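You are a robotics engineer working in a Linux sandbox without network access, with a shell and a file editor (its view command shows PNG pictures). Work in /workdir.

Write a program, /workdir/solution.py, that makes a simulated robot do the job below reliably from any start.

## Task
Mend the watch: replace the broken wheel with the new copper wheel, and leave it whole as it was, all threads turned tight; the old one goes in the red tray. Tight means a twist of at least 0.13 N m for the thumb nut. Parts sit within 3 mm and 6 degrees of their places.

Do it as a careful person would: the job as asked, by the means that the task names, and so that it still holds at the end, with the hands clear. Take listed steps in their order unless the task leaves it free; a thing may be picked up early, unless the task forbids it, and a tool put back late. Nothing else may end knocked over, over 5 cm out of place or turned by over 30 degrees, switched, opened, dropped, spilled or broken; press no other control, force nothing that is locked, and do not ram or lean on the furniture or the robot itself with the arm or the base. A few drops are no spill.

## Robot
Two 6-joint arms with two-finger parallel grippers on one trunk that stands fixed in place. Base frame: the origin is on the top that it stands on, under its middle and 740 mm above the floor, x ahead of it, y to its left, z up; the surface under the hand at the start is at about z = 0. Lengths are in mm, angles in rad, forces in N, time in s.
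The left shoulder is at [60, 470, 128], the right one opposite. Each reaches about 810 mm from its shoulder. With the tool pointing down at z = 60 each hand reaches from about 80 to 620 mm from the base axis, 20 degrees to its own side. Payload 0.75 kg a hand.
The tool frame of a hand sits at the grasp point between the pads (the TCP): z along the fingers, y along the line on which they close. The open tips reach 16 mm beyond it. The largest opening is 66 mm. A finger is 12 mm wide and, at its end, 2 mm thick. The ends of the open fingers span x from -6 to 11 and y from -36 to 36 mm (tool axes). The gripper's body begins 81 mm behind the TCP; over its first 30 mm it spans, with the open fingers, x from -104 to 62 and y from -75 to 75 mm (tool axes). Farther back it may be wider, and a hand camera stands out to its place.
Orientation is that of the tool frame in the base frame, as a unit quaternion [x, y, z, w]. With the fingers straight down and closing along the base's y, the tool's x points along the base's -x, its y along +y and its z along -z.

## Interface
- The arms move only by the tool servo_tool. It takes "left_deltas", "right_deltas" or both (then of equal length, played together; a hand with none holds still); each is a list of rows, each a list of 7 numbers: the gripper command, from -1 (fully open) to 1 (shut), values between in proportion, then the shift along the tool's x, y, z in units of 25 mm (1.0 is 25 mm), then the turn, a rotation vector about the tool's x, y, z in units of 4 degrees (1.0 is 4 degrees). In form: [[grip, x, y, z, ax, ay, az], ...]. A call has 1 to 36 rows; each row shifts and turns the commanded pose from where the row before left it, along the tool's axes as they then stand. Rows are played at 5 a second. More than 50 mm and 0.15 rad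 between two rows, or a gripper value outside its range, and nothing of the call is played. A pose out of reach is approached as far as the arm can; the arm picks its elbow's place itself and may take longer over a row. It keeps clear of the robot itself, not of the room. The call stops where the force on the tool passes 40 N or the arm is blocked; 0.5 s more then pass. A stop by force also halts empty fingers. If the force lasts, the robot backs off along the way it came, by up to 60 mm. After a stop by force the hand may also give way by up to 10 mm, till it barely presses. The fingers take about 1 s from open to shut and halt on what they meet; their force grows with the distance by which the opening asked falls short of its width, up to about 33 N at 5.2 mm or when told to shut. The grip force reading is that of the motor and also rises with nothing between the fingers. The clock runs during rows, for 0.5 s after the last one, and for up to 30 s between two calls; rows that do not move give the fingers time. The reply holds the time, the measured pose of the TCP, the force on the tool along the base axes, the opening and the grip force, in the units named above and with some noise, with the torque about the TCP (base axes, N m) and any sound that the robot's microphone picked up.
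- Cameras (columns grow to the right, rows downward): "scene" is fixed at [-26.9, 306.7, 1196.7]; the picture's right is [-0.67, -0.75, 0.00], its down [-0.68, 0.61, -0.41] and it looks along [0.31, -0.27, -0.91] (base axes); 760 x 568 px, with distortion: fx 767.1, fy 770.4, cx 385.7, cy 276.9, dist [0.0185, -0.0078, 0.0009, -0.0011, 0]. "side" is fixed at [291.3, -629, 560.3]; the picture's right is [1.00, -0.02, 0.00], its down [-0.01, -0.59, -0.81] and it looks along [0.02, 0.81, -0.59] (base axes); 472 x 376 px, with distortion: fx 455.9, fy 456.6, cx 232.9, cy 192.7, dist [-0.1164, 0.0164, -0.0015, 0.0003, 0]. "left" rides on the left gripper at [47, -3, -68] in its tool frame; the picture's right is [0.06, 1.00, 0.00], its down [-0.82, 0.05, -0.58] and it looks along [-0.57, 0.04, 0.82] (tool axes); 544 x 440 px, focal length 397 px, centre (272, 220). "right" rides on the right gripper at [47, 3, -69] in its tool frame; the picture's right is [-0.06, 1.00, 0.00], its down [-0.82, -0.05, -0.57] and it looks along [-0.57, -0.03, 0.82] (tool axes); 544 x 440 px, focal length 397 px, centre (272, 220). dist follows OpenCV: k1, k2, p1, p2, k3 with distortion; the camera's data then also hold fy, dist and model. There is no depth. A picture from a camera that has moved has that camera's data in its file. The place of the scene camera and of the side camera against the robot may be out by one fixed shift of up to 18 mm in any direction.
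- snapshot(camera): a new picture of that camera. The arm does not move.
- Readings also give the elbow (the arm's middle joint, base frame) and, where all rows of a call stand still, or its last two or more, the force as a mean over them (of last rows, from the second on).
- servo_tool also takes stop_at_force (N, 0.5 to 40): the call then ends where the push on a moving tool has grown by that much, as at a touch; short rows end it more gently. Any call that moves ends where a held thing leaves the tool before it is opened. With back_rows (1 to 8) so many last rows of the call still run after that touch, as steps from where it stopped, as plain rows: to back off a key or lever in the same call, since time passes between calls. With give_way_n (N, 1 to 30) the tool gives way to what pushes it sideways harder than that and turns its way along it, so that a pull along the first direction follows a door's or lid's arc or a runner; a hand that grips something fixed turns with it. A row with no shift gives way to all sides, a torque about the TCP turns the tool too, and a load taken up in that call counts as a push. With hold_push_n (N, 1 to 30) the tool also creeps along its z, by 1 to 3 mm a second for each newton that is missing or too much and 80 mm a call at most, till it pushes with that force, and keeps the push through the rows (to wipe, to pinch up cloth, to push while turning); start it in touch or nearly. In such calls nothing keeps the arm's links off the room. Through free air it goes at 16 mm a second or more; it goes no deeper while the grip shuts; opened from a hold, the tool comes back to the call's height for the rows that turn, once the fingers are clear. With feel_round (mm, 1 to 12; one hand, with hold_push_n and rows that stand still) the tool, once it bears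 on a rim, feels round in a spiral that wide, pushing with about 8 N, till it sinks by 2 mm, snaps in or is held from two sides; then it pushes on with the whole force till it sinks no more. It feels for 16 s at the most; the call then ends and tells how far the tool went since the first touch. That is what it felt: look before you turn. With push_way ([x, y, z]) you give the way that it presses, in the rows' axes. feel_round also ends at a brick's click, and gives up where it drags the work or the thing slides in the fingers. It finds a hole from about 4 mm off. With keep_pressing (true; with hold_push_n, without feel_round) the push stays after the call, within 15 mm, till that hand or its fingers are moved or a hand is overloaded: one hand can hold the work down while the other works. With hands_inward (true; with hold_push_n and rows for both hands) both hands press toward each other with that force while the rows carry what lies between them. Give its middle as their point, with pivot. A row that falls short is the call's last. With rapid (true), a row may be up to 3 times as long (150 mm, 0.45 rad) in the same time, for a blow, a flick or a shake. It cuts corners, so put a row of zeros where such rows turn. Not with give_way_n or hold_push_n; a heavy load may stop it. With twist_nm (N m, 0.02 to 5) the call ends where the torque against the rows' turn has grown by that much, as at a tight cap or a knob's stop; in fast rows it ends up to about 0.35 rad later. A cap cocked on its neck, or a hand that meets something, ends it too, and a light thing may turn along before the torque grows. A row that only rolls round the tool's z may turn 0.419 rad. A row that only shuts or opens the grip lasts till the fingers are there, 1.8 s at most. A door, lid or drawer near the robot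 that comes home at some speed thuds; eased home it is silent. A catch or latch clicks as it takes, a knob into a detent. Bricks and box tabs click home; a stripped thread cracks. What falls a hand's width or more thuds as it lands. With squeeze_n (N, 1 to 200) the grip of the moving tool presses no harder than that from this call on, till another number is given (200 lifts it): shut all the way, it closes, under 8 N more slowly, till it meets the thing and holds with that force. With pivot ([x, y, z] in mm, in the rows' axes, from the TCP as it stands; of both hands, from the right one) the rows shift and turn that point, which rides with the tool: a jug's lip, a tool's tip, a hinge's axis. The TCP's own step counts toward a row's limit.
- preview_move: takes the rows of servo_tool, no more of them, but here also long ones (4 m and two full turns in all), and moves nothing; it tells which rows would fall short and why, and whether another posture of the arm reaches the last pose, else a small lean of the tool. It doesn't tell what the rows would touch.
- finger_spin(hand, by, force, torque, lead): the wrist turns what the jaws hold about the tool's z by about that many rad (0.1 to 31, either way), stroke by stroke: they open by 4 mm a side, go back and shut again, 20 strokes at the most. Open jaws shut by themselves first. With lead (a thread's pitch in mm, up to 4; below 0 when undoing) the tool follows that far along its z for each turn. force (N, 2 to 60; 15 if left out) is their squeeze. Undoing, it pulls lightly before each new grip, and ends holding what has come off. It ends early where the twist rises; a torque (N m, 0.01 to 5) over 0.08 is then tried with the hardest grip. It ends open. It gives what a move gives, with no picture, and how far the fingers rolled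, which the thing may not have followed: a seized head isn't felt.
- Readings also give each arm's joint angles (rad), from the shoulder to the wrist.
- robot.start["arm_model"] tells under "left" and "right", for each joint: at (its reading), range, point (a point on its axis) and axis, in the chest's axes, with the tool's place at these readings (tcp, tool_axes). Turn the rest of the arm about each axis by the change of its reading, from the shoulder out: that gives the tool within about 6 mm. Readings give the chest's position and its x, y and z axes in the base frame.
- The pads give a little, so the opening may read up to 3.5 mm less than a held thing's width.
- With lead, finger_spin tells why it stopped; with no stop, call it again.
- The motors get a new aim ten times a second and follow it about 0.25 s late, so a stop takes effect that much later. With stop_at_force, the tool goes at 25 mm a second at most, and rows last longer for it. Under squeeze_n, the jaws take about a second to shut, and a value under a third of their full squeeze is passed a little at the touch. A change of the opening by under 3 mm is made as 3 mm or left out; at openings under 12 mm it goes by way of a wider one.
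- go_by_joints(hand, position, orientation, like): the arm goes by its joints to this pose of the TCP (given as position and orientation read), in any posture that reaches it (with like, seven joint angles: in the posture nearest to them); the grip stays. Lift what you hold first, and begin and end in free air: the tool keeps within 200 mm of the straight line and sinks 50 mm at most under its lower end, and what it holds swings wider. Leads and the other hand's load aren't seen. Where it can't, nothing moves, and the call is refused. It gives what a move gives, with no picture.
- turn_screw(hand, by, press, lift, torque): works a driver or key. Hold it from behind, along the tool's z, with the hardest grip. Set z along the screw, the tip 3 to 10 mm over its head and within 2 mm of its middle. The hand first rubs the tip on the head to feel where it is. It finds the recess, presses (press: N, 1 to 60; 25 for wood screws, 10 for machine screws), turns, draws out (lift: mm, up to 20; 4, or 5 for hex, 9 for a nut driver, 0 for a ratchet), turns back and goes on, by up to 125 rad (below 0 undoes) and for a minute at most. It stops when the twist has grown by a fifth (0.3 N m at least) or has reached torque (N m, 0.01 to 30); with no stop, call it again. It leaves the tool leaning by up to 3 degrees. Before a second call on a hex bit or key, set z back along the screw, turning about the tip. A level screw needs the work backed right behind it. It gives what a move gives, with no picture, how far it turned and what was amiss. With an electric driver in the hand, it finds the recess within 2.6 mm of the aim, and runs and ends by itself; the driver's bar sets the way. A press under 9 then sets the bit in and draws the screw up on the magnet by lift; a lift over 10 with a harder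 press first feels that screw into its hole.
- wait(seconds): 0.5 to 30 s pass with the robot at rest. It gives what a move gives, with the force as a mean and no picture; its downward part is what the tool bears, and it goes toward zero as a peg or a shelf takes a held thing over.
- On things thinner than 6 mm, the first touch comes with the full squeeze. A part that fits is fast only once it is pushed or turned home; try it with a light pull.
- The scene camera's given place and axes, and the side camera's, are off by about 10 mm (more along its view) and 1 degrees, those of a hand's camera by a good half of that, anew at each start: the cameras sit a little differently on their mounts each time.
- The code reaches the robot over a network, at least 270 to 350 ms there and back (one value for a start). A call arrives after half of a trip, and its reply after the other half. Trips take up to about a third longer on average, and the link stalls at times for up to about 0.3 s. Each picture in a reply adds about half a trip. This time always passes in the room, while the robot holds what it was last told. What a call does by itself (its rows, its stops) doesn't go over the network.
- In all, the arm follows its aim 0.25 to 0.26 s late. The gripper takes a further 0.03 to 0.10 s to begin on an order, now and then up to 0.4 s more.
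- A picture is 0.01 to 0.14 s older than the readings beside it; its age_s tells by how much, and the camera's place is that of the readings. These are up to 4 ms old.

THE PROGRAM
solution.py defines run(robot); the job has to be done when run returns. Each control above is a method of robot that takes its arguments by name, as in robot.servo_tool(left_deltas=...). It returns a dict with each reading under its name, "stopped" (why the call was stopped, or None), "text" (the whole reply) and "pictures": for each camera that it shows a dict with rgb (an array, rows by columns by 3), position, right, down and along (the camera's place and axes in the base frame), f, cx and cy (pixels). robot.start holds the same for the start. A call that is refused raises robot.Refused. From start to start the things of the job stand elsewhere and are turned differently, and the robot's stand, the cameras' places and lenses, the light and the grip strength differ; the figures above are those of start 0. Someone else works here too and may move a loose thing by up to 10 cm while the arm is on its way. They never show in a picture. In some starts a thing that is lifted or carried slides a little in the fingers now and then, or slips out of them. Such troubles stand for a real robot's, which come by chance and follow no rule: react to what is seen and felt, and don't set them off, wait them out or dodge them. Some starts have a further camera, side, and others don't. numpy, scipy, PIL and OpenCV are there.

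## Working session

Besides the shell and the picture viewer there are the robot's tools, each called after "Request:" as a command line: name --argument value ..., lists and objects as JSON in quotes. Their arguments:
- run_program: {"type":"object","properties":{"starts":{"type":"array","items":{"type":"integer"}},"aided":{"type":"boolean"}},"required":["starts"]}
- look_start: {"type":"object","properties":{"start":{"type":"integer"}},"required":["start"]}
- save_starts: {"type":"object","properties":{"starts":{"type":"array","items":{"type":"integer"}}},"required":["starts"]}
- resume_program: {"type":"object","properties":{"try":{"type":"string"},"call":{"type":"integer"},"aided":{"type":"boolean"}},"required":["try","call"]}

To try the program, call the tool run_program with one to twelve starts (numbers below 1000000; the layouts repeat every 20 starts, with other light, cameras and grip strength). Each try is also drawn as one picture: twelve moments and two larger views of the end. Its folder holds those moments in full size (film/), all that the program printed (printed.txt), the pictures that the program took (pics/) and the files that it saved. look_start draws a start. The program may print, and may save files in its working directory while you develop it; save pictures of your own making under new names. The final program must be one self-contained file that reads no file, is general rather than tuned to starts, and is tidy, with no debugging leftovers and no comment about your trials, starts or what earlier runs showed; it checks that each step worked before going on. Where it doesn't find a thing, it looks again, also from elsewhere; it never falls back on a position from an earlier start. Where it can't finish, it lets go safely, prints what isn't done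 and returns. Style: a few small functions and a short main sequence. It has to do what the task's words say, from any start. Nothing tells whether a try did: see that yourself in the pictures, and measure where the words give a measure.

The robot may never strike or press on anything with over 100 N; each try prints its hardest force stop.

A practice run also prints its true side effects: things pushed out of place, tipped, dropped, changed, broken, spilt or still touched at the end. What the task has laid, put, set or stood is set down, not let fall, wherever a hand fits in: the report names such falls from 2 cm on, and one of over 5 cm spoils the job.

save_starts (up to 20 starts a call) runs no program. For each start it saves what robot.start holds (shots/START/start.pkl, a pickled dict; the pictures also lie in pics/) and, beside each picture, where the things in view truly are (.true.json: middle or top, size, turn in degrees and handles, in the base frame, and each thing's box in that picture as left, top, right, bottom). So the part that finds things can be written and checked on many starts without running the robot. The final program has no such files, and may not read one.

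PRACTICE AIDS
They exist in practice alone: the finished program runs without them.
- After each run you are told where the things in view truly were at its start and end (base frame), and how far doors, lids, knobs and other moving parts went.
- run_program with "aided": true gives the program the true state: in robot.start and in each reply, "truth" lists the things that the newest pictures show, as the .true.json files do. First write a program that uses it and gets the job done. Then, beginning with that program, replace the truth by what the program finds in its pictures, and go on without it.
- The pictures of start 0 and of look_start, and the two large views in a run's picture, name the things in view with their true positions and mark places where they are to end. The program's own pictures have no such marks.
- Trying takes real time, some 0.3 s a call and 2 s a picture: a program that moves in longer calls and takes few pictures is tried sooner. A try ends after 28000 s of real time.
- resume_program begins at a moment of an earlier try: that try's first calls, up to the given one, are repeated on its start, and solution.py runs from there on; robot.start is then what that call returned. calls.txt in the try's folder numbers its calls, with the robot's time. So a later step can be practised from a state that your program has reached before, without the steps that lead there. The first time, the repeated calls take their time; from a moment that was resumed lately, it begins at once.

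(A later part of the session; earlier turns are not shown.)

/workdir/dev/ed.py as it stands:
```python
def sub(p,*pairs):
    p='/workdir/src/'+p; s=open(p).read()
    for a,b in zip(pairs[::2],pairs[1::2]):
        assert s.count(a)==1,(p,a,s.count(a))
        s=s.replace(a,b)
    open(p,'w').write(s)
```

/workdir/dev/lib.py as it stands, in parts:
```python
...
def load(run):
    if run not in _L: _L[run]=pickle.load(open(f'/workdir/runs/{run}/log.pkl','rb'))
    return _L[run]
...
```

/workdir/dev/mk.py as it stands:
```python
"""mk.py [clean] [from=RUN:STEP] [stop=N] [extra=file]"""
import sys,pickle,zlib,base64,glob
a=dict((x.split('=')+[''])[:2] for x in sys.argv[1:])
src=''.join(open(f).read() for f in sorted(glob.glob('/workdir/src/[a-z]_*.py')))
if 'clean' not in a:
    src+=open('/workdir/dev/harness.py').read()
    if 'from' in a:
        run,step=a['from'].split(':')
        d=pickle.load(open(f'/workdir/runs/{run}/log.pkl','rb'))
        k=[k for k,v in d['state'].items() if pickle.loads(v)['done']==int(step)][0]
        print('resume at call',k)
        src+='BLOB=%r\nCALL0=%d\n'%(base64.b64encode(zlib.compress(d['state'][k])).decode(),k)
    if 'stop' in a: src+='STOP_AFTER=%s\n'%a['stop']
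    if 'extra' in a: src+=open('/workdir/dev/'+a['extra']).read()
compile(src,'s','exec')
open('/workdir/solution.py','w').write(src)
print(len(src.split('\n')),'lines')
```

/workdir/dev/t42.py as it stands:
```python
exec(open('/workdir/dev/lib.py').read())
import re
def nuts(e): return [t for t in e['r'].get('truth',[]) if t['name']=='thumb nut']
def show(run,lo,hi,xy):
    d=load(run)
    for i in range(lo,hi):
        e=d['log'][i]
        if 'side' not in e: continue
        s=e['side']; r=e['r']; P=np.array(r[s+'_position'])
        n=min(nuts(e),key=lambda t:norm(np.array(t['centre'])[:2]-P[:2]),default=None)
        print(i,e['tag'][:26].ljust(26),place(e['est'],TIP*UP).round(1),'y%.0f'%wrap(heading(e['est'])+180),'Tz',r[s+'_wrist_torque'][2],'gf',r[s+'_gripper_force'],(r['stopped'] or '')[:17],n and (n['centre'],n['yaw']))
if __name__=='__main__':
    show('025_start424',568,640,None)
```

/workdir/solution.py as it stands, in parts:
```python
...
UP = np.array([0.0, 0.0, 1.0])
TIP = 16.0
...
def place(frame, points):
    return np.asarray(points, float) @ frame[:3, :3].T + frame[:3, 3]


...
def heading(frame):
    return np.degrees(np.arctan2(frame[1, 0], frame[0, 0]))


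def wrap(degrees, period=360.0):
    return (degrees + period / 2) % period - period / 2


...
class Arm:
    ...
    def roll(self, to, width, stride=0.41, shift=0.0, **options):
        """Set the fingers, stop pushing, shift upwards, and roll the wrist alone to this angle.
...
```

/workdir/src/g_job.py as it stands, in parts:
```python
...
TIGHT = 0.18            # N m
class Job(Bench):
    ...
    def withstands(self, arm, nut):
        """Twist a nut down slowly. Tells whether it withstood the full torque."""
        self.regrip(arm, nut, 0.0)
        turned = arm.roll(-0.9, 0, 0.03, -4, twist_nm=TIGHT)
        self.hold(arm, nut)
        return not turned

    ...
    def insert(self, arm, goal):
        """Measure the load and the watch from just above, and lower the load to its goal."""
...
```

Request:
run_program --starts '[404,424,406,313,318,417,411,416,403,408,412,419]' --aided true

```text
start 404: the program ran to its end; ended at 516 s after 181 calls; force stops 0; side effects: none; picture: runs/028_start404/film.png
truly, at the start (base frame, mm): brass centre wheel middle [368.0, 60.0, 27.0], turned -90.0 degrees; copper wheel middle [270.0, -157.0, 9.0], turned -91.0 degrees; small steel wheel middle [348.0, 25.0, 21.0], turned 71.0 degrees; dial ring middle [368.0, 60.0, 36.0], turned -90.0 degrees; short hour hand middle [359.0, 44.0, 46.0], turned 150.0 degrees; long minute hand middle [393.0, 60.0, 56.0], turned -90.0 degrees; thumb nut middle [404.0, -2.0, 45.0], turned -90.0 degrees; thumb nut middle [404.0, 123.0, 45.0], turned -90.0 degrees; thumb nut middle [296.0, 60.0, 45.0], turned -90.0 degrees; centre cap middle [368.0, 60.0, 68.0], turned -90.0 degrees; broken wheel middle [357.0, 103.0, 21.0], turned -66.0 degrees; watch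 scrap top [404.0, -121.0, 4.0], turned 68.0 degrees; watch case middle [408.0, 60.0, 38.0], turned -90.0 degrees; red tray middle [404.0, -121.0, 10.0], turned 68.0 degrees; leaflet middle [670.0, 55.0, 133.0], turned -93.0 degrees; green plug middle [457.0, 518.0, 6.0], turned -90.0 degrees
truly, at the end (base frame, mm): brass centre wheel middle [368.0, 59.0, 27.0], turned -90.0 degrees; copper wheel middle [270.0, -157.0, 9.0], turned -91.0 degrees; small steel wheel middle [348.0, 24.0, 21.0], turned 72.0 degrees; dial ring middle [368.0, 59.0, 36.0], turned -90.0 degrees; short hour hand middle [359.0, 43.0, 46.0], turned 150.0 degrees; long minute hand middle [393.0, 59.0, 56.0], turned -90.0 degrees; thumb nut middle [404.0, -3.0, 45.0], turned -96.0 degrees; thumb nut middle [404.0, 121.0, 45.0], turned -97.0 degrees; thumb nut middle [296.0, 59.0, 45.0], turned -90.0 degrees; centre cap middle [368.0, 59.0, 68.0], turned -90.0 degrees; broken wheel middle [356.0, 102.0, 21.0], turned -66.0 degrees; watch scrap top [404.0, -121.0, 4.0], turned 68.0 degrees; green lead middle [336.0, 540.0, 2.0]; green plug middle [457.0, 518.0, 6.0], turned -90.0 degrees; green lead middle [336.0, 625.0, 2.0]; green plug middle [457.0, 562.0, 6.0], turned -90.0 degrees
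left 495 past as-found: 6 10 11 11 8
right 588 past as-found: 8 6 7 6 6

start 424: the program ran to its end; ended at 457 s after 174 calls; force stops 0; side effects: none; picture: runs/028_start424/film.png
truly, at the start (base frame, mm): brass centre wheel middle [368.0, 60.0, 27.0], turned -90.0 degrees; copper wheel middle [270.0, -157.0, 9.0], turned -91.0 degrees; small steel wheel middle [348.0, 25.0, 21.0], turned 71.0 degrees; dial ring middle [368.0, 60.0, 36.0], turned -90.0 degrees; short hour hand middle [359.0, 44.0, 46.0], turned 150.0 degrees; long minute hand middle [393.0, 60.0, 56.0], turned -90.0 degrees; thumb nut middle [404.0, -2.0, 45.0], turned -90.0 degrees; thumb nut middle [404.0, 122.0, 45.0], turned -90.0 degrees; thumb nut middle [296.0, 60.0, 45.0], turned -90.0 degrees; centre cap middle [368.0, 60.0, 68.0], turned -90.0 degrees; broken wheel middle [357.0, 103.0, 21.0], turned -66.0 degrees; watch scrap top [404.0, -121.0, 4.0], turned 68.0 degrees; red tray middle [404.0, -121.0, 10.0], turned 68.0 degrees; watch case middle [408.0, 60.0, 38.0], turned -90.0 degrees; leaflet middle [670.0, 55.0, 133.0], turned -93.0 degrees; green plug middle [457.0, 518.0, 6.0], turned -90.0 degrees
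truly, at the end (base frame, mm): brass centre wheel middle [368.0, 59.0, 27.0], turned -90.0 degrees; copper wheel middle [270.0, -157.0, 9.0], turned -91.0 degrees; small steel wheel middle [348.0, 25.0, 21.0], turned 71.0 degrees; dial ring middle [369.0, 59.0, 36.0], turned -90.0 degrees; short hour hand middle [359.0, 43.0, 46.0], turned 150.0 degrees; long minute hand middle [394.0, 59.0, 56.0], turned -90.0 degrees; thumb nut middle [404.0, -3.0, 45.0], turned -96.0 degrees; thumb nut middle [404.0, 122.0, 45.0], turned -95.0 degrees; thumb nut middle [296.0, 59.0, 45.0], turned -90.0 degrees; centre cap middle [368.0, 59.0, 68.0], turned -90.0 degrees; broken wheel middle [357.0, 102.0, 21.0], turned -66.0 degrees; watch scrap top [404.0, -121.0, 4.0], turned 68.0 degrees; green lead middle [336.0, 540.0, 2.0]; green plug middle [457.0, 518.0, 6.0], turned -90.0 degrees; green lead middle [336.0, 625.0, 2.0]; green plug middle [457.0, 562.0, 6.0], turned -90.0 degrees
left 495 past as-found: 10 9 5 6 5
right 588 past as-found: 7 7 6 6 6

start 406: the program ran to its end; ended at 515 s after 184 calls; force stops 0; side effects: none; picture: runs/028_start406/film.png
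truly, at the start (base frame, mm): brass centre wheel middle [368.0, 60.0, 27.0], turned -90.0 degrees; copper wheel middle [331.0, -104.0, 9.0], turned -159.0 degrees; small steel wheel middle [348.0, 25.0, 21.0], turned 71.0 degrees; dial ring middle [368.0, 60.0, 36.0], turned -90.0 degrees; short hour hand middle [359.0, 44.0, 46.0], turned 150.0 degrees; long minute hand middle [393.0, 60.0, 56.0], turned -90.0 degrees; thumb nut middle [404.0, -2.0, 45.0], turned -90.0 degrees; thumb nut middle [404.0, 123.0, 45.0], turned -90.0 degrees; thumb nut middle [296.0, 60.0, 45.0], turned -90.0 degrees; centre cap middle [368.0, 60.0, 68.0], turned -90.0 degrees; broken wheel middle [357.0, 103.0, 21.0], turned -66.0 degrees; watch scrap top [455.0, -103.0, 4.0], turned 171.0 degrees; red tray middle [455.0, -103.0, 10.0], turned 171.0 degrees; watch case middle [408.0, 60.0, 38.0], turned -90.0 degrees; leaflet middle [654.0, 1.0, 133.0], turned -89.0 degrees; green plug middle [457.0, 518.0, 6.0], turned -90.0 degrees
truly, at the end (base frame, mm): brass centre wheel middle [367.0, 60.0, 27.0], turned -90.0 degrees; copper wheel middle [331.0, -104.0, 9.0], turned -159.0 degrees; small steel wheel middle [347.0, 25.0, 21.0], turned 71.0 degrees; dial ring middle [367.0, 60.0, 36.0], turned -90.0 degrees; short hour hand middle [358.0, 44.0, 46.0], turned 150.0 degrees; long minute hand middle [392.0, 60.0, 56.0], turned -90.0 degrees; thumb nut middle [403.0, -2.0, 45.0], turned -98.0 degrees; thumb nut middle [403.0, 123.0, 45.0], turned -97.0 degrees; thumb nut middle [295.0, 60.0, 45.0], turned -90.0 degrees; centre cap middle [367.0, 60.0, 68.0], turned -90.0 degrees; broken wheel middle [355.0, 103.0, 21.0], turned -66.0 degrees; watch scrap top [455.0, -103.0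, 4.0], turned 171.0 degrees; green lead middle [336.0, 540.0, 2.0]; green plug middle [457.0, 518.0, 6.0], turned -90.0 degrees; green lead middle [336.0, 625.0, 2.0]; green plug middle [457.0, 562.0, 6.0], turned -90.0 degrees
left 486 past as-found: 11 11 8 9 7
left 583 past as-found: 8 8 6 8 8

start 313: the program ran to its end; ended at 498 s after 193 calls; force stops 0; side effects: none; picture: runs/028_start313/film.png
truly, at the start (base frame, mm): brass centre wheel middle [318.0, 60.0, 27.0], turned -90.0 degrees; copper wheel middle [332.0, -76.0, 9.0], turned -5.0 degrees; small steel wheel middle [298.0, 25.0, 21.0], turned 71.0 degrees; dial ring middle [318.0, 60.0, 36.0], turned -90.0 degrees; short hour hand middle [309.0, 44.0, 46.0], turned 150.0 degrees; long minute hand middle [343.0, 60.0, 56.0], turned -90.0 degrees; thumb nut middle [354.0, -2.0, 45.0], turned -90.0 degrees; thumb nut middle [354.0, 122.0, 45.0], turned -90.0 degrees; thumb nut middle [246.0, 60.0, 45.0], turned -90.0 degrees; centre cap middle [318.0, 60.0, 68.0], turned -90.0 degrees; broken wheel middle [307.0, 103.0, 21.0], turned -66.0 degrees; watch scrap top [278.0, -206.0, 4.0], turned -70.0 degrees; red tray middle [278.0, -206.0, 10.0], turned -70.0 degrees; watch case middle [358.0, 60.0, 38.0], turned -90.0 degrees; leaflet middle [609.0, 74.0, 133.0], turned -88.0 degrees
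truly, at the end (base frame, mm): brass centre wheel middle [318.0, 59.0, 27.0], turned -90.0 degrees; copper wheel middle [332.0, -76.0, 9.0], turned -5.0 degrees; small steel wheel middle [298.0, 25.0, 21.0], turned 71.0 degrees; dial ring middle [318.0, 59.0, 36.0], turned -90.0 degrees; short hour hand middle [309.0, 43.0, 46.0], turned 150.0 degrees; long minute hand middle [343.0, 59.0, 56.0], turned -90.0 degrees; thumb nut middle [354.0, -3.0, 45.0], turned -97.0 degrees; thumb nut middle [354.0, 122.0, 45.0], turned -99.0 degrees; thumb nut middle [246.0, 59.0, 45.0], turned -90.0 degrees; centre cap middle [318.0, 59.0, 68.0], turned -90.0 degrees; broken wheel middle [307.0, 102.0, 21.0], turned -66.0 degrees; watch scrap top [278.0, -206.0, 4.0], turned -70.0 degrees; red tray middle [278.0, -206.0, 10.0], turned -70.0 degrees; watch case middle [358.0, 59.0, 38.0], turned -90.0 degrees
left 449 past as-found: 9 9 9 11 9
right 550 past as-found: 8 8 7 8 7

start 318: the program ran to its end; ended at 489 s after 175 calls; force stops 0; side effects: none; picture: runs/028_start318/film.png
truly, at the start (base frame, mm): brass centre wheel middle [368.0, 60.0, 27.0], turned -90.0 degrees; copper wheel middle [183.0, 30.0, 9.0], turned -143.0 degrees; small steel wheel middle [348.0, 25.0, 21.0], turned 71.0 degrees; dial ring middle [368.0, 60.0, 36.0], turned -90.0 degrees; short hour hand middle [359.0, 44.0, 46.0], turned 150.0 degrees; long minute hand middle [393.0, 60.0, 56.0], turned -90.0 degrees; thumb nut middle [404.0, -2.0, 45.0], turned -90.0 degrees; thumb nut middle [404.0, 123.0, 45.0], turned -90.0 degrees; thumb nut middle [296.0, 60.0, 45.0], turned -90.0 degrees; centre cap middle [368.0, 60.0, 68.0], turned -90.0 degrees; broken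 wheel middle [357.0, 103.0, 21.0], turned -66.0 degrees; watch scrap top [374.0, -155.0, 4.0], turned 58.0 degrees; red tray middle [374.0, -155.0, 10.0], turned 58.0 degrees; watch case middle [408.0, 60.0, 38.0], turned -90.0 degrees; leaflet middle [677.0, 32.0, 133.0], turned -92.0 degrees
truly, at the end (base frame, mm): brass centre wheel middle [368.0, 59.0, 27.0], turned -90.0 degrees; copper wheel middle [183.0, 30.0, 9.0], turned -143.0 degrees; small steel wheel middle [348.0, 24.0, 21.0], turned 71.0 degrees; dial ring middle [368.0, 59.0, 36.0], turned -90.0 degrees; short hour hand middle [359.0, 43.0, 46.0], turned 150.0 degrees; long minute hand middle [393.0, 59.0, 56.0], turned -90.0 degrees; thumb nut middle [404.0, -3.0, 45.0], turned -96.0 degrees; thumb nut middle [404.0, 122.0, 45.0], turned -97.0 degrees; thumb nut middle [296.0, 59.0, 45.0], turned -90.0 degrees; centre cap middle [368.0, 59.0, 68.0], turned -90.0 degrees; broken wheel middle [356.0, 102.0, 21.0], turned -66.0 degrees; watch scrap top [374.0, -155.0, 4.0], turned 58.0 degrees; red tray middle [374.0, -155.0, 10.0], turned 58.0 degrees
left 490 past as-found: 6 6 10 8 7
right 579 past as-found: 6 7 7 6 6

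start 417: the program ran to its end; ended at 2210 s after 770 calls; force stops 1, the hardest at 40 N; side effects: none; picture: runs/028_start417/film.png
truly, at the start (base frame, mm): brass centre wheel middle [368.0, 60.0, 27.0], turned -90.0 degrees; copper wheel middle [249.0, -147.0, 9.0], turned -116.0 degrees; small steel wheel middle [348.0, 25.0, 21.0], turned 71.0 degrees; dial ring middle [368.0, 60.0, 36.0], turned -90.0 degrees; short hour hand middle [359.0, 44.0, 46.0], turned 150.0 degrees; long minute hand middle [393.0, 60.0, 56.0], turned -90.0 degrees; thumb nut middle [404.0, -2.0, 45.0], turned -90.0 degrees; thumb nut middle [404.0, 123.0, 45.0], turned -90.0 degrees; thumb nut middle [296.0, 60.0, 45.0], turned -90.0 degrees; centre cap middle [368.0, 60.0, 68.0], turned -90.0 degrees; broken wheel middle [357.0, 103.0, 21.0], turned -66.0 degrees; watch scrap top [422.0, -115.0, 4.0], turned 65.0 degrees; watch case middle [408.0, 60.0, 38.0], turned -90.0 degrees; red tray middle [422.0, -115.0, 10.0], turned 65.0 degrees; leaflet middle [663.0, 109.0, 133.0], turned -91.0 degrees; green plug middle [457.0, 518.0, 6.0], turned -90.0 degrees
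truly, at the end (base frame, mm): brass centre wheel middle [367.0, 61.0, 27.0], turned -91.0 degrees; copper wheel middle [249.0, -147.0, 9.0], turned -116.0 degrees; small steel wheel middle [347.0, 27.0, 21.0], turned 71.0 degrees; dial ring middle [367.0, 61.0, 36.0], turned -91.0 degrees; short hour hand middle [358.0, 45.0, 46.0], turned 149.0 degrees; long minute hand middle [392.0, 60.0, 56.0], turned -91.0 degrees; thumb nut middle [403.0, -2.0, 45.0], turned -133.0 degrees; thumb nut middle [404.0, 123.0, 45.0], turned -96.0 degrees; thumb nut middle [295.0, 62.0, 45.0], turned -90.0 degrees; centre cap middle [367.0, 61.0, 68.0], turned -90.0 degrees; broken wheel middle [356.0, 104.0, 21.0], turned -67.0 degrees; watch scrap top [422.0, -115.0, 4.0], turned 65.0 degrees; watch case middle [407.0, 61.0, 38.0], turned -90.0 degrees; red tray middle [422.0, -115.0, 10.0], turned 65.0 degrees; green lead middle [336.0, 540.0, 2.0]; green plug middle [457.0, 518.0, 6.0], turned -90.0 degrees
left 487 past as-found: 7 6 8 7 6
Trouble: the right arm was stopped: stopped in row 8 (right hand): the held thing left the tool; the commanded pose is now the measured one
left 487 past as-found: 5 7 8 5 6
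Trouble: the right arm was stopped: stopped in row 9 (right hand): the held thing left the tool; the commanded pose is now the measured one
left 486 past as-found: 6 6 10 7 7
Trouble: the right arm was stopped: stopped in row 8 (right hand): the held thing left the tool; the commanded pose is now the measured one
left 487 past as-found: 7 6 6 7 8
Trouble: the right arm was stopped: stopped in row 8 (right hand): the held thing left the tool; the commanded pose is now the measured one
left 486 past as-found: 7 10 8 6 10
Trouble: the right arm was stopped: stopped in row 10 (right hand): the held thing left the tool; the commanded pose is now the measured one
left 486 past as-found: 6 8 6 6 6
Trouble: the right arm was stopped: stopped in row 10 (right hand): the force on the tool passed its limit at 40 N (the readings are from after the stop); the commanded pose is now the measured one
left 487 past as-found: 7 11 9 8 6
Trouble: the right arm was stopped: stopped in row 8 (right hand): the held thing left the tool; the commanded pose is now the measured one
left 486 past as-found: 7 8 8 6 6
Trouble: the right arm was stopped: stopped in row 8 (right hand): the held thing left the tool; the commanded pose is now the measured one
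Not done: experiment
Not done: take off minute hand
Not done: take off hour hand
Not done: take off thumb nut
Not done: take off thumb nut
Not done: take off thumb nut
Not done: take off dial
Not done: discard broken wheel
Not done: put on copper wheel
Not done: put on dial
Not done: screw on thumb nut
Not done: screw on thumb nut
Not done: screw on thumb nut
Not done: put on hour hand
Not done: put on minute hand
Not done: put on cap
Not done: withdraw

start 411: the program ran to its end; ended at 436 s after 166 calls; force stops 0; side effects: none; picture: runs/028_start411/film.png
truly, at the start (base frame, mm): brass centre wheel middle [318.0, 60.0, 27.0], turned -90.0 degrees; copper wheel middle [386.0, -75.0, 9.0], turned 96.0 degrees; small steel wheel middle [298.0, 25.0, 21.0], turned 71.0 degrees; dial ring middle [318.0, 60.0, 36.0], turned -90.0 degrees; short hour hand middle [309.0, 44.0, 46.0], turned 150.0 degrees; long minute hand middle [343.0, 60.0, 56.0], turned -90.0 degrees; thumb nut middle [354.0, -2.0, 45.0], turned -90.0 degrees; thumb nut middle [354.0, 122.0, 45.0], turned -90.0 degrees; thumb nut middle [246.0, 60.0, 45.0], turned -90.0 degrees; centre cap middle [318.0, 60.0, 68.0], turned -90.0 degrees; broken wheel middle [307.0, 103.0, 21.0], turned -66.0 degrees; watch scrap top [287.0, -215.0, 4.0], turned -104.0 degrees; watch case middle [358.0, 60.0, 38.0], turned -90.0 degrees; red tray middle [287.0, -215.0, 10.0], turned -104.0 degrees; leaflet middle [608.0, -21.0, 133.0], turned -90.0 degrees
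truly, at the end (base frame, mm): brass centre wheel middle [318.0, 59.0, 27.0], turned -90.0 degrees; copper wheel middle [386.0, -75.0, 9.0], turned 96.0 degrees; small steel wheel middle [298.0, 25.0, 21.0], turned 71.0 degrees; dial ring middle [318.0, 59.0, 36.0], turned -90.0 degrees; short hour hand middle [309.0, 43.0, 46.0], turned 150.0 degrees; long minute hand middle [343.0, 59.0, 56.0], turned -90.0 degrees; thumb nut middle [354.0, -3.0, 45.0], turned -97.0 degrees; thumb nut middle [354.0, 122.0, 45.0], turned -100.0 degrees; thumb nut middle [246.0, 59.0, 45.0], turned -90.0 degrees; centre cap middle [318.0, 59.0, 68.0], turned -90.0 degrees; broken wheel middle [307.0, 102.0, 21.0], turned -66.0 degrees; watch scrap top [287.0, -215.0, 4.0], turned -104.0 degrees; green lead middle [286.0, 540.0, 2.0]; green plug middle [407.0, 518.0, 6.0], turned -90.0 degrees; green plug middle [407.0, 562.0, 6.0], turned -90.0 degrees; green plug middle [407.0, 603.0, 6.0], turned -90.0 degrees
left 451 past as-found: 9 10 12 10 11
right 550 past as-found: 6 7 6 8 7

start 416: the program ran to its end; ended at 473 s after 177 calls; force stops 0; side effects: none; picture: runs/028_start416/film.png
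truly, at the start (base frame, mm): brass centre wheel middle [368.0, 60.0, 27.0], turned -90.0 degrees; copper wheel middle [320.0, -231.0, 9.0], turned -120.0 degrees; small steel wheel middle [348.0, 25.0, 21.0], turned 71.0 degrees; dial ring middle [368.0, 60.0, 36.0], turned -90.0 degrees; short hour hand middle [359.0, 44.0, 46.0], turned 150.0 degrees; long minute hand middle [393.0, 60.0, 56.0], turned -90.0 degrees; thumb nut middle [404.0, -2.0, 45.0], turned -90.0 degrees; thumb nut middle [404.0, 122.0, 45.0], turned -90.0 degrees; thumb nut middle [296.0, 60.0, 45.0], turned -90.0 degrees; centre cap middle [368.0, 60.0, 68.0], turned -90.0 degrees; broken wheel middle [357.0, 103.0, 21.0], turned -66.0 degrees; watch scrap top [389.0, -122.0, 4.0], turned -113.0 degrees; red tray middle [389.0, -122.0, 10.0], turned -113.0 degrees; watch case middle [408.0, 60.0, 38.0], turned -90.0 degrees; leaflet middle [661.0, 56.0, 133.0], turned -88.0 degrees
truly, at the end (base frame, mm): brass centre wheel middle [368.0, 59.0, 27.0], turned -90.0 degrees; copper wheel middle [320.0, -231.0, 9.0], turned -120.0 degrees; small steel wheel middle [348.0, 24.0, 21.0], turned 72.0 degrees; dial ring middle [368.0, 59.0, 36.0], turned -90.0 degrees; short hour hand middle [359.0, 43.0, 46.0], turned 150.0 degrees; long minute hand middle [393.0, 59.0, 56.0], turned -90.0 degrees; thumb nut middle [404.0, -3.0, 45.0], turned -97.0 degrees; thumb nut middle [403.0, 121.0, 45.0], turned -101.0 degrees; thumb nut middle [296.0, 59.0, 45.0], turned -90.0 degrees; centre cap middle [368.0, 59.0, 68.0], turned -90.0 degrees; broken wheel middle [356.0, 101.0, 21.0], turned -66.0 degrees; watch scrap top [389.0, -122.0, 4.0], turned -113.0 degrees; green lead middle [336.0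, 540.0, 2.0]; green plug middle [457.0, 518.0, 6.0], turned -90.0 degrees; green plug middle [457.0, 562.0, 6.0], turned -90.0 degrees; red tray middle [389.0, -122.0, 10.0], turned -113.0 degrees
left 482 past as-found: 9 9 9 9 11
right 577 past as-found: 6 7 7 7 8

start 403: the program ran to its end; ended at 423 s after 164 calls; force stops 0; side effects: none; picture: runs/028_start403/film.png
truly, at the start (base frame, mm): brass centre wheel middle [318.0, -40.0, 27.0], turned -90.0 degrees; copper wheel middle [292.0, -183.0, 9.0], turned -106.0 degrees; small steel wheel middle [298.0, -75.0, 21.0], turned 71.0 degrees; dial ring middle [318.0, -40.0, 36.0], turned -90.0 degrees; short hour hand middle [309.0, -56.0, 46.0], turned 150.0 degrees; long minute hand middle [343.0, -40.0, 56.0], turned -90.0 degrees; thumb nut middle [354.0, -102.0, 45.0], turned -90.0 degrees; thumb nut middle [354.0, 22.0, 45.0], turned -90.0 degrees; thumb nut middle [246.0, -40.0, 45.0], turned -90.0 degrees; centre cap middle [318.0, -40.0, 68.0], turned -90.0 degrees; broken wheel middle [307.0, 3.0, 21.0], turned -66.0 degrees; watch scrap top [243.0, -328.0, 4.0], turned -168.0 degrees; red tray middle [243.0, -328.0, 10.0], turned -168.0 degrees; watch case middle [358.0, -40.0, 38.0], turned -90.0 degrees; leaflet middle [625.0, -24.0, 133.0], turned -87.0 degrees
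truly, at the end (base frame, mm): brass centre wheel middle [319.0, -40.0, 27.0], turned -90.0 degrees; copper wheel middle [292.0, -183.0, 9.0], turned -106.0 degrees; small steel wheel middle [298.0, -75.0, 21.0], turned 71.0 degrees; dial ring middle [319.0, -41.0, 36.0], turned -90.0 degrees; short hour hand middle [309.0, -56.0, 46.0], turned 150.0 degrees; long minute hand middle [344.0, -40.0, 56.0], turned -90.0 degrees; thumb nut middle [354.0, -103.0, 45.0], turned -97.0 degrees; thumb nut middle [354.0, 22.0, 45.0], turned -99.0 degrees; thumb nut middle [246.0, -40.0, 45.0], turned -90.0 degrees; centre cap middle [318.0, -40.0, 68.0], turned -90.0 degrees; broken wheel middle [307.0, 2.0, 21.0], turned -66.0 degrees; watch scrap top [243.0, -328.0, 4.0], turned -168.0 degrees; green lead middle [286.0, 440.0, 2.0]; green plug middle [407.0, 462.0, 6.0], turned -90.0 degrees; green plug middle [407.0, 418.0, 6.0], turned -90.0 degrees; green plug middle [407.0, 503.0, 6.0], turned -90.0 degrees
left 534 past as-found: 8 8 9 8 10
right 467 past as-found: 5 5 8 9 7

start 408: the program ran to its end; ended at 434 s after 165 calls; force stops 0; side effects: none; picture: runs/028_start408/film.png
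truly, at the start (base frame, mm): brass centre wheel middle [368.0, 10.0, 27.0], turned -90.0 degrees; copper wheel middle [385.0, -121.0, 9.0], turned 9.0 degrees; small steel wheel middle [348.0, -25.0, 21.0], turned 71.0 degrees; dial ring middle [368.0, 10.0, 36.0], turned -90.0 degrees; short hour hand middle [359.0, -6.0, 46.0], turned 150.0 degrees; long minute hand middle [393.0, 10.0, 56.0], turned -90.0 degrees; thumb nut middle [404.0, -52.0, 45.0], turned -90.0 degrees; thumb nut middle [404.0, 73.0, 45.0], turned -90.0 degrees; thumb nut middle [296.0, 10.0, 45.0], turned -90.0 degrees; centre cap middle [368.0, 10.0, 68.0], turned -90.0 degrees; broken wheel middle [357.0, 53.0, 21.0], turned -66.0 degrees; watch scrap top [340.0, -261.0, 4.0], turned -173.0 degrees; watch case middle [408.0, 10.0, 38.0], turned -90.0 degrees; red tray middle [340.0, -261.0, 10.0], turned -173.0 degrees; leaflet middle [675.0, 92.0, 133.0], turned -87.0 degrees
truly, at the end (base frame, mm): brass centre wheel middle [368.0, 10.0, 27.0], turned -89.0 degrees; copper wheel middle [385.0, -121.0, 9.0], turned 9.0 degrees; small steel wheel middle [349.0, -25.0, 21.0], turned 72.0 degrees; dial ring middle [369.0, 10.0, 36.0], turned -89.0 degrees; short hour hand middle [359.0, -7.0, 46.0], turned 151.0 degrees; long minute hand middle [394.0, 10.0, 56.0], turned -89.0 degrees; thumb nut middle [405.0, -52.0, 45.0], turned -96.0 degrees; thumb nut middle [404.0, 72.0, 45.0], turned -99.0 degrees; thumb nut middle [296.0, 9.0, 45.0], turned -89.0 degrees; centre cap middle [368.0, 10.0, 68.0], turned -89.0 degrees; broken wheel middle [357.0, 52.0, 21.0], turned -65.0 degrees; watch scrap top [340.0, -261.0, 4.0], turned -173.0 degrees; green lead middle [336.0, 490.0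, 2.0]; green lead middle [336.0, 575.0, 2.0]; green plug middle [457.0, 468.0, 6.0], turned -90.0 degrees; green plug middle [457.0, 512.0, 6.0], turned -90.0 degrees
left 521 past as-found: 9 5 9 9 9
right 541 past as-found: 6 6 8 8 6

start 412: the program ran to its end; ended at 465 s after 171 calls; force stops 0; side effects: none; picture: runs/028_start412/film.png
truly, at the start (base frame, mm): brass centre wheel middle [318.0, 10.0, 27.0], turned -90.0 degrees; copper wheel middle [182.0, -109.0, 9.0], turned 20.0 degrees; small steel wheel middle [298.0, -25.0, 21.0], turned 71.0 degrees; dial ring middle [318.0, 10.0, 36.0], turned -90.0 degrees; short hour hand middle [309.0, -6.0, 46.0], turned 150.0 degrees; long minute hand middle [343.0, 10.0, 56.0], turned -90.0 degrees; thumb nut middle [354.0, -52.0, 45.0], turned -90.0 degrees; thumb nut middle [354.0, 72.0, 45.0], turned -90.0 degrees; thumb nut middle [246.0, 10.0, 45.0], turned -90.0 degrees; centre cap middle [318.0, 10.0, 68.0], turned -90.0 degrees; broken wheel middle [307.0, 53.0, 21.0], turned -66.0 degrees; watch scrap top [378.0, -290.0, 4.0], turned -90.0 degrees; watch case middle [358.0, 10.0, 38.0], turned -90.0 degrees; red tray middle [378.0, -290.0, 10.0], turned -90.0 degrees; leaflet middle [616.0, 29.0, 133.0], turned -91.0 degrees; green plug middle [407.0, 468.0, 6.0], turned -90.0 degrees
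truly, at the end (base frame, mm): brass centre wheel middle [318.0, 10.0, 27.0], turned -90.0 degrees; copper wheel middle [182.0, -109.0, 9.0], turned 20.0 degrees; small steel wheel middle [298.0, -25.0, 21.0], turned 71.0 degrees; dial ring middle [318.0, 10.0, 36.0], turned -90.0 degrees; short hour hand middle [309.0, -6.0, 46.0], turned 150.0 degrees; long minute hand middle [343.0, 10.0, 56.0], turned -90.0 degrees; thumb nut middle [354.0, -53.0, 45.0], turned -102.0 degrees; thumb nut middle [354.0, 72.0, 45.0], turned -98.0 degrees; thumb nut middle [246.0, 10.0, 45.0], turned -90.0 degrees; centre cap middle [318.0, 10.0, 68.0], turned -90.0 degrees; broken wheel middle [307.0, 52.0, 21.0], turned -66.0 degrees; watch scrap top [378.0, -290.0, 4.0], turned -90.0 degrees; green lead middle [286.0, 490.0, 2.0]; green plug middle [407.0, 468.0, 6.0], turned -90.0 degrees; green plug middle [407.0, 512.0, 6.0], turned -90.0 degrees; green lead middle [286.0, 575.0, 2.0]
left 498 past as-found: 9 9 8 8 8
right 510 past as-found: 9 7 8 11 12

start 419: the program ran to its end; ended at 476 s after 181 calls; force stops 0; side effects: none; picture: runs/028_start419/film.png
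truly, at the start (base frame, mm): brass centre wheel middle [368.0, 60.0, 27.0], turned -90.0 degrees; copper wheel middle [224.0, -6.0, 9.0], turned 107.0 degrees; small steel wheel middle [348.0, 25.0, 21.0], turned 71.0 degrees; dial ring middle [368.0, 60.0, 36.0], turned -90.0 degrees; short hour hand middle [359.0, 44.0, 46.0], turned 150.0 degrees; long minute hand middle [393.0, 60.0, 56.0], turned -90.0 degrees; thumb nut middle [404.0, -2.0, 45.0], turned -90.0 degrees; thumb nut middle [404.0, 123.0, 45.0], turned -90.0 degrees; thumb nut middle [296.0, 60.0, 45.0], turned -90.0 degrees; centre cap middle [368.0, 60.0, 68.0], turned -90.0 degrees; broken wheel middle [357.0, 103.0, 21.0], turned -66.0 degrees; watch scrap top [347.0, -146.0, 4.0], turned 23.0 degrees; red tray middle [347.0, -146.0, 10.0], turned 23.0 degrees; watch case middle [408.0, 60.0, 38.0], turned -90.0 degrees; leaflet middle [659.0, 98.0, 133.0], turned -89.0 degrees
truly, at the end (base frame, mm): brass centre wheel middle [367.0, 60.0, 27.0], turned -90.0 degrees; copper wheel middle [224.0, -6.0, 9.0], turned 107.0 degrees; small steel wheel middle [347.0, 25.0, 21.0], turned 71.0 degrees; dial ring middle [368.0, 60.0, 36.0], turned -90.0 degrees; short hour hand middle [358.0, 44.0, 46.0], turned 150.0 degrees; long minute hand middle [392.0, 60.0, 56.0], turned -90.0 degrees; thumb nut middle [403.0, -3.0, 45.0], turned -97.0 degrees; thumb nut middle [404.0, 122.0, 45.0], turned -96.0 degrees; thumb nut middle [295.0, 60.0, 45.0], turned -90.0 degrees; centre cap middle [367.0, 60.0, 68.0], turned -90.0 degrees; broken wheel middle [356.0, 102.0, 21.0], turned -66.0 degrees; watch scrap top [347.0, -146.0, 4.0], turned 23.0 degrees; red tray middle [347.0, -146.0, 10.0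], turned 23.0 degrees
left 492 past as-found: 6 7 6 6 6
right 578 past as-found: 6 7 9 9 7
```

```bash
cd /workdir; cp dev/old/solution_026_clean.py solution.py; grep -n TROUBLE runs/028_start417/out.txt | cut -c1-60; grep -n "Trouble\|the right arm" runs/028_start417/out.txt | head -3 | cut -c1-80; cat > dev/t44.py <<'E'
exec(open('/workdir/dev/t42.py').read().split("if __name__")[0])
d=load('028_start417')
idx=[i for i,e in enumerate(d['log']) if e.get('side')=='right' and e['r']['stopped'] and 'torque' not in e['r']['stopped']]
print(idx)
def show2(lo,hi):
    for i in range(lo,hi):
        e=d['log'][i]
        if 'side' not in e: continue
        s=e['side']; r=e['r']; P=np.array(r[s+'_position'])
        n=min(nuts(e),key=lambda t:norm(np.array(t['centre'])[:2]-P[:2]),default=None)
        print(i,e['tag'][:22].ljust(22),place(e['est'],TIP*UP).round(1),'y%.0f'%wrap(heading(e['est'])+180),'l%.1f'%np.degrees(np.arccos(-e['est'][2,2])),'F',np.round(r[s+'_contact_force']),'Tz',r[s+'_wrist_torque'][2],'o',r[s+'_opening'],'q6 %.2f'%r[s+'_joint angles'][6],(r['stopped'] or '')[:17],n and (n['centre'][2],n['yaw']))
show2(idx[0]-12,idx[0]+3); print(); show2(idx[1]-7,idx[1]+2); print(); show2(idx[2]-4,idx[2]+2); print(); show2(idx[5]-4,idx[5]+2)
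E
python3 dev/t44.py
```

```text
[173, 252, 338, 437, 517, 599, 685, 765]
161 roll<withstands<tighte [ 34.9 -63.4  41.1] y58 l2.1 F [2. 4. 2.] Tz -0.1 o 19.4 q6 -0.06 stopped in row 5  (45.0, -134.0)
162 roll<regrip<withstands [ 35.2 -63.8  43.4] y56 l2.1 F [ -7. -10.  -1.] Tz 0.0 o 33.2 q6 -0.02  (45.0, -134.0)
163 glide<settle<regrip    [ 36.2 -61.8  39.4] y57 l1.9 F [10. 13.  4.] Tz 0.02 o 33.2 q6 -0.03  (45.0, -134.0)
164 glide<settle<regrip    [ 36.  -62.4  39.7] y57 l2.0 F [-0. -1. -0.] Tz 0.01 o 33.2 q6 -0.03  (45.0, -134.0)
165 glide<settle<regrip    [ 37.1 -61.3  44.2] y57 l2.4 F [-3. -4.  0.] Tz -0.01 o 33.2 q6 -0.03  (45.0, -134.0)
166 roll<withstands<tighte [ 36.6 -61.   44. ] y56 l2.4 F [3. 6. 2.] Tz -0.13 o 19.6 q6 -0.02 stopped in row 5  (45.0, -134.0)
167 roll<regrip<experiment [ 36.6 -61.3  45.9] y22 l2.4 F [-5. -8. -0.] Tz 0.02 o 33.4 q6 0.58  (45.0, -134.0)
168 glide<settle<regrip    [ 37.2 -62.   45.4] y23 l2.3 F [ -8. -12.  -1.] Tz 0.0 o 33.4 q6 0.56  (45.0, -134.0)
169 glide<settle<regrip    [ 37.  -62.6  45.2] y23 l2.1 F [ -7. -10.  -2.] Tz 0.03 o 33.4 q6 0.56  (45.0, -134.0)
170 glide<settle<regrip    [ 37.3 -62.6  46.6] y23 l2.2 F [-1.  0.  1.] Tz -0.01 o 33.4 q6 0.56  (45.0, -134.0)
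171 glide<settle<regrip    [ 35.7 -63.1  40.3] y23 l1.8 F [-5. -7. -3.] Tz 0.01 o 33.4 q6 0.56  (45.0, -134.0)
172 glide<settle<regrip    [ 37.5 -61.6  44.4] y23 l2.4 F [6. 7. 2.] Tz 0.0 o 33.4 q6 0.56  (45.0, -134.0)
173 roll<experiment<attemp [ 46.6 -70.3  45.9] y143 l2.0 F [2. 3. 1.] Tz 0.03 o 0.0 q6 -1.55 stopped in row 8  (45.0, -134.0)
174 set_fingers<free_hand< [ 45.8 -71.5  43.6] y142 l1.7 F [-4. -5. -1.] Tz -0.04 o 33.1 q6 -1.54  (45.0, -134.0)
175 glide<free_hand<let_go [ 45.3 -72.7  60. ] y142 l1.2 F [ 8. 10.  2.] Tz -0.01 o 33.1 q6 -1.54  (45.0, -134.0)

246 glide<settle<grasp     [ 34.7 -62.4  51.1] y54 l1.8 F [-3. -4. -3.] Tz 0.0 o 33.1 q6 0.01  (45.0, -134.0)
247 glide<settle<grasp     [ 37.2 -61.4  45.1] y54 l2.4 F [ 3.  4. -1.] Tz 0.02 o 33.1 q6 0.01  (45.0, -134.0)
248 glide<settle<grasp     [ 36.2 -60.7  45.5] y54 l2.4 F [-5. -8. -1.] Tz -0.02 o 33.1 q6 0.01  (45.0, -134.0)
249 glide<settle<grasp     [ 36.7 -61.4  42.9] y54 l2.4 F [-0. -1. -1.] Tz -0.03 o 33.1 q6 0.01  (45.0, -134.0)
250 set_fingers<grasp<expe [ 36.2 -61.5  41.1] y54 l2.3 F [ 1.  1. -0.] Tz 0.06 o 19.6 q6 0.01  (45.0, -134.0)
251 roll<regrip<experiment [ 35.9 -61.1  42.6] y-8 l2.4 F [ 2.  2. -1.] Tz 0.0 o 33.6 q6 1.10  (45.0, -134.0)
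252 roll<experiment<attemp [ 45.5 -71.5  43.5] y139 l1.8 F [5. 5. 1.] Tz 0.02 o 0.0 q6 -1.50 stopped in row 9  (45.0, -134.0)
253 set_fingers<free_hand< [ 45.3 -71.5  43.4] y139 l1.8 F [3. 4. 1.] Tz -0.02 o 33.1 q6 -1.50  (45.0, -134.0)

334 set_fingers<grasp<expe [ 36.7 -60.9  44.2] y54 l2.4 F [-4. -5. -1.] Tz 0.06 o 19.6 q6 0.03  (45.0, -134.0)
335 roll<regrip<experiment [ 36.5 -60.7  41.5] y81 l2.4 F [ 8. 11.  1.] Tz -0.01 o 33.6 q6 -0.45  (45.0, -134.0)
336 glide<settle<regrip    [ 35.6 -61.1  41.2] y81 l2.2 F [-0. -1. -2.] Tz -0.01 o 33.6 q6 -0.45  (45.0, -134.0)
337 glide<settle<regrip    [ 36.1 -61.2  43.1] y81 l2.3 F [6. 8. 2.] Tz 0.02 o 33.6 q6 -0.45  (45.0, -134.0)
338 roll<experiment<attemp [ 45.7 -67.9  44.9] y-178 l2.4 F [3. 4. 2.] Tz 0.04 o 0.0 q6 -2.22 stopped in row 8  (45.0, -134.0)
339 set_fingers<free_hand< [ 47.6 -69.5  45.1] y-178 l2.4 F [3. 3. 1.] Tz -0.01 o 33.1 q6 -2.22  (45.0, -134.0)

595 glide<settle<grasp     [ 35.6 -61.4  42.6] y54 l2.2 F [ 2.  3. -1.] Tz 0.0 o 33.1 q6 0.01  (45.0, -133.0)
596 set_fingers<grasp<expe [ 36.3 -61.3  42.5] y54 l2.3 F [ 3.  5. -1.] Tz -0.01 o 19.8 q6 0.01  (45.0, -133.0)
597 roll<regrip<experiment [ 36.1 -61.8  45.8] y54 l2.2 F [-7. -9. -3.] Tz 0.01 o 33.6 q6 0.01  (45.0, -133.0)
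598 glide<settle<regrip    [ 36.2 -61.2  42.2] y54 l2.3 F [-4. -7. -3.] Tz -0.01 o 33.6 q6 0.01  (45.0, -133.0)
599 roll<experiment<attemp [ 18.4 -62.9  44.7] y-176 l0.7 F [-3. -2.  3.] Tz -0.03 o 0.0 q6 -2.23 stopped in row 10 (45.0, -132.0)
600 set_fingers<free_hand< [ 24.2 -62.4  44.9] y-176 l0.6 F [5. 8. 2.] Tz -0.07 o 33.1 q6 -2.24  (45.0, -132.0)
```

```bash
cd /workdir; sed -i 's/^show2(idx\[0\]-12.*/show2(idx[0]-66,idx[0]-11)/' dev/t44.py; python3 dev/t44.py
```

```text
[173, 252, 338, 437, 517, 599, 685, 765]
107 glide<settle<grasp     [ 36.6 -62.6  54.4] y54 l2.0 F [ 9. 13.  0.] Tz 0.0 o 35.0 q6 0.02  (45.0, -90.0)
108 glide<settle<grasp     [ 36.  -62.   42.1] y54 l2.1 F [5. 7. 1.] Tz 0.03 o 35.0 q6 0.02  (45.0, -90.0)
109 set_fingers<grasp<expe [ 35.3 -62.   39.9] y54 l2.1 F [ 4.  6. -0.] Tz -0.02 o 19.8 q6 0.02  (45.0, -90.0)
110 roll<regrip<experiment [ 35.3 -63.2  39.2] y31 l1.9 F [ 7. 10. -1.] Tz 0.02 o 33.6 q6 0.42  (45.0, -90.0)
111 glide<settle<regrip    [ 35.6 -61.4  45.9] y31 l2.3 F [5. 7. 1.] Tz -0.02 o 33.6 q6 0.42  (45.0, -90.0)
112 glide<settle<regrip    [ 38.4 -61.5  44.6] y31 l2.6 F [-0. -0. -1.] Tz 0.02 o 33.6 q6 0.42  (45.0, -90.0)
113 roll<experiment<attemp [ 35.9 -62.2  45.3] y-136 l2.0 F [ -7. -10.  -3.] Tz 0.0 o 19.8 q6 -2.94  (45.0, 102.0)
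114 roll<regrip<stroke     [ 36.3 -62.2  42.6] y-136 l2.2 F [ 9. 13.  0.] Tz -0.01 o 33.8 q6 -2.95  (45.0, 102.0)
115 roll<stroke<tighten    [ 36.6 -61.4  41.2] y39 l2.8 F [6. 9. 4.] Tz -0.11 o 19.8 q6 0.29 stopped in row 20 (45.0, -88.0)
116 roll<regrip<withstands [ 36.4 -62.3  42.7] y56 l2.6 F [ -7. -10.  -2.] Tz -0.04 o 33.6 q6 -0.01  (45.0, -88.0)
117 roll<withstands<tighte [ 37.1 -61.1  44.3] y38 l3.4 F [4. 5. 3.] Tz 0.0 o 19.4 q6 0.30 stopped in row 14 (45.0, -96.0)
118 roll<regrip<withstands [ 37.3 -61.   44.3] y55 l3.5 F [-1. -1. -0.] Tz 0.01 o 33.4 q6 0.00  (45.0, -96.0)
119 roll<withstands<tighte [ 36.9 -60.4  43.9] y52 l3.6 F [4. 5. 2.] Tz -0.23 o 19.8 q6 0.05 stopped in row 6  (45.0, -96.0)
120 roll<regrip<experiment [ 36.6 -60.4  43.6] y11 l3.6 F [5. 6. 1.] Tz 0.04 o 33.8 q6 0.77  (45.0, -96.0)
121 roll<experiment<attemp [ 35.6 -62.3  43.7] y-137 l3.0 F [1. 1. 2.] Tz -0.01 o 19.4 q6 -2.93  (45.0, 118.0)
122 roll<regrip<stroke     [ 36.1 -62.5  39.3] y-135 l3.1 F [ 8. 13.  2.] Tz 0.0 o 33.4 q6 -2.96  (45.0, 118.0)
123 glide<settle<regrip    [ 36.1 -63.7  41.6] y-135 l2.0 F [-3. -5. -2.] Tz -0.03 o 33.4 q6 -2.97  (45.0, 118.0)
124 glide<settle<regrip    [ 34.  -64.   41.1] y-134 l1.8 F [-5. -7. -2.] Tz -0.01 o 33.4 q6 -2.98  (45.0, 118.0)
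125 glide<settle<regrip    [ 35.7 -62.9  41.6] y-134 l2.3 F [ 8. 10.  2.] Tz 0.03 o 33.4 q6 -2.98  (45.0, 118.0)
126 roll<stroke<tighten    [ 37.7 -61.7  40.5] y18 l2.9 F [6. 9. 3.] Tz -0.16 o 19.6 q6 0.65 stopped in row 22 (45.0, -87.0)
127 roll<regrip<withstands [ 37.9 -62.6  42.5] y56 l2.7 F [-1. -1. -1.] Tz -0.01 o 33.4 q6 -0.01  (45.0, -87.0)
128 roll<withstands<tighte [ 37.  -61.3  42.5] y38 l3.2 F [5. 6. 3.] Tz -0.19 o 19.4 q6 0.29 stopped in row 14 (45.0, -97.0)
129 roll<regrip<withstands [ 36.6 -61.8  42.5] y56 l3.0 F [-3. -3. -1.] Tz -0.01 o 33.4 q6 -0.01  (45.0, -96.0)
130 roll<withstands<tighte [ 36.6 -61.7  42.3] y38 l3.4 F [4. 5. 3.] Tz -0.02 o 19.4 q6 0.30 stopped in row 15 (45.0, -97.0)
131 roll<regrip<experiment [ 36.9 -61.6  42.5] y-0 l3.5 F [6. 7. 1.] Tz -0.01 o 33.4 q6 0.97  (45.0, -97.0)
132 roll<experiment<attemp [ 36.1 -61.7  42.5] y-137 l3.2 F [2. 2. 2.] Tz -0.02 o 19.4 q6 -2.93  (45.0, 118.0)
133 roll<regrip<stroke     [ 36.2 -61.6  42.5] y-135 l3.2 F [ 1.  1. -0.] Tz -0.02 o 33.2 q6 -2.96  (45.0, 118.0)
134 roll<stroke<tighten    [ 35.7 -61.9  41.6] y20 l3.4 F [ 9. 12.  8.] Tz -0.14 o 19.4 q6 0.61 stopped in row 21 (45.0, -85.0)
135 roll<regrip<withstands [ 35.4 -62.5  40.1] y56 l3.3 F [-1. -2. -3.] Tz -0.03 o 33.2 q6 -0.01  (45.0, -85.0)
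136 glide<settle<regrip    [ 36.3 -62.   41.5] y57 l2.0 F [4. 4. 0.] Tz 0.0 o 33.2 q6 -0.03  (45.0, -85.0)
137 roll<withstands<tighte [ 36.1 -61.7  41.3] y38 l2.5 F [5. 7. 2.] Tz -0.1 o 19.4 q6 0.29 stopped in row 14 (45.0, -96.0)
138 roll<regrip<withstands [ 36.2 -61.7  45.1] y55 l2.5 F [ -8. -10.  -2.] Tz 0.0 o 33.2 q6 -0.00  (45.0, -96.0)
139 glide<settle<regrip    [ 37.2 -62.6  42.6] y56 l2.1 F [3. 3. 0.] Tz -0.05 o 33.2 q6 -0.01  (45.0, -96.0)
140 roll<withstands<tighte [ 36.3 -61.6  42.3] y38 l2.5 F [4. 5. 3.] Tz -0.05 o 19.4 q6 0.30 stopped in row 15 (45.0, -97.0)
141 roll<regrip<experiment [ 36.3 -61.2  45.6] y67 l2.6 F [ -9. -11.  -2.] Tz 0.0 o 33.2 q6 -0.21  (45.0, -97.0)
142 glide<settle<regrip    [ 35.9 -62.4  39.9] y68 l1.9 F [ 9. 12.  3.] Tz -0.03 o 33.2 q6 -0.22  (45.0, -97.0)
143 glide<settle<regrip    [ 36.7 -61.5  42. ] y68 l2.2 F [7. 9. 1.] Tz 0.05 o 33.2 q6 -0.22  (45.0, -97.0)
144 roll<experiment<attemp [ 35.6 -61.9  41.6] y-136 l2.0 F [ 6. 10.  6.] Tz -0.03 o 19.4 q6 -2.94  (45.0, 58.0)
145 roll<regrip<stroke     [ 35.6 -61.9  41.3] y-136 l2.0 F [6. 9. 1.] Tz 0.02 o 33.2 q6 -2.95  (45.0, 59.0)
146 glide<settle<regrip    [ 34.6 -64.3  40. ] y-136 l1.9 F [-4. -6. -3.] Tz -0.04 o 33.2 q6 -2.96  (45.0, 59.0)
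147 glide<settle<regrip    [ 35.2 -63.3  43.9] y-136 l2.2 F [ -6. -10.  -1.] Tz -0.01 o 33.2 q6 -2.96  (45.0, 59.0)
148 roll<stroke<tighten    [ 35.5 -61.8  43.2] y79 l2.7 F [4. 6. 2.] Tz -0.11 o 19.4 q6 -0.41 stopped in row 16 (45.0, -87.0)
149 roll<regrip<withstands [ 35.5 -62.4  44.8] y57 l2.6 F [-5. -7. -0.] Tz 0.0 o 33.4 q6 -0.02  (45.0, -87.0)
150 glide<settle<regrip    [ 36.6 -62.7  41.7] y57 l1.9 F [-5. -7. -1.] Tz 0.0 o 33.4 q6 -0.04  (45.0, -87.0)
151 roll<withstands<tighte [ 36.6 -62.2  39.6] y5 l2.4 F [-6. -8.  0.] Tz 0.14 o 19.6 q6 0.88  (45.0, -134.0)
152 roll<regrip<stroke     [ 37.  -61.6  43.8] y-137 l2.5 F [6. 8. 3.] Tz -0.02 o 33.6 q6 -2.93  (45.0, -134.0)
153 glide<settle<regrip    [ 34.6 -63.8  40. ] y-136 l1.9 F [-2. -1. -2.] Tz -0.02 o 33.6 q6 -2.95  (45.0, -134.0)
154 glide<settle<regrip    [ 35.5 -62.4  41.4] y-136 l2.3 F [ 7. 10.  2.] Tz 0.01 o 33.6 q6 -2.95  (45.0, -134.0)
155 roll<stroke<tighten    [ 36.9 -61.6  40.4] y-141 l2.7 F [10. 14.  3.] Tz -0.35 o 19.6 q6 -2.86 stopped in row 4  (45.0, -134.0)
156 roll<regrip<withstands [ 35.3 -63.3  43.4] y58 l2.1 F [-5. -5. -1.] Tz 0.04 o 33.4 q6 -0.04  (45.0, -134.0)
157 glide<settle<regrip    [ 34.4 -62.9  39.4] y60 l1.3 F [ 9. 12.  2.] Tz -0.01 o 33.4 q6 -0.08  (45.0, -134.0)
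158 glide<settle<regrip    [ 34.  -63.3  40.5] y60 l1.2 F [-6. -7. -2.] Tz -0.03 o 33.4 q6 -0.08  (45.0, -134.0)
159 glide<settle<regrip    [ 34.2 -63.9  39.5] y60 l1.4 F [-1. -3. -1.] Tz -0.01 o 33.4 q6 -0.08  (45.0, -134.0)
160 glide<settle<regrip    [ 35.1 -63.1  41.6] y60 l1.7 F [7. 8. 2.] Tz 0.03 o 33.4 q6 -0.08  (45.0, -134.0)
161 roll<withstands<tighte [ 34.9 -63.4  41.1] y58 l2.1 F [2. 4. 2.] Tz -0.1 o 19.4 q6 -0.06 stopped in row 5  (45.0, -134.0)
```

```bash
cd /workdir; python3 - <<'E'
import sys; sys.path.insert(0,'/workdir/dev')
from ed import sub
sub('g_job.py','turned = arm.roll(-0.9, 0, 0.03, -4, twist_nm=TIGHT)','turned = arm.roll(-0.65, 0, 0.03, twist_nm=TIGHT)')
E
python3 dev/mk.py clean; diff solution.py dev/old/solution_026_clean.py
```

```text
1329 lines
1139c1139
<         turned = arm.roll(-0.65, 0, 0.03, twist_nm=TIGHT)
---
>         turned = arm.roll(-0.9, 0, 0.03, -4, twist_nm=TIGHT)
```

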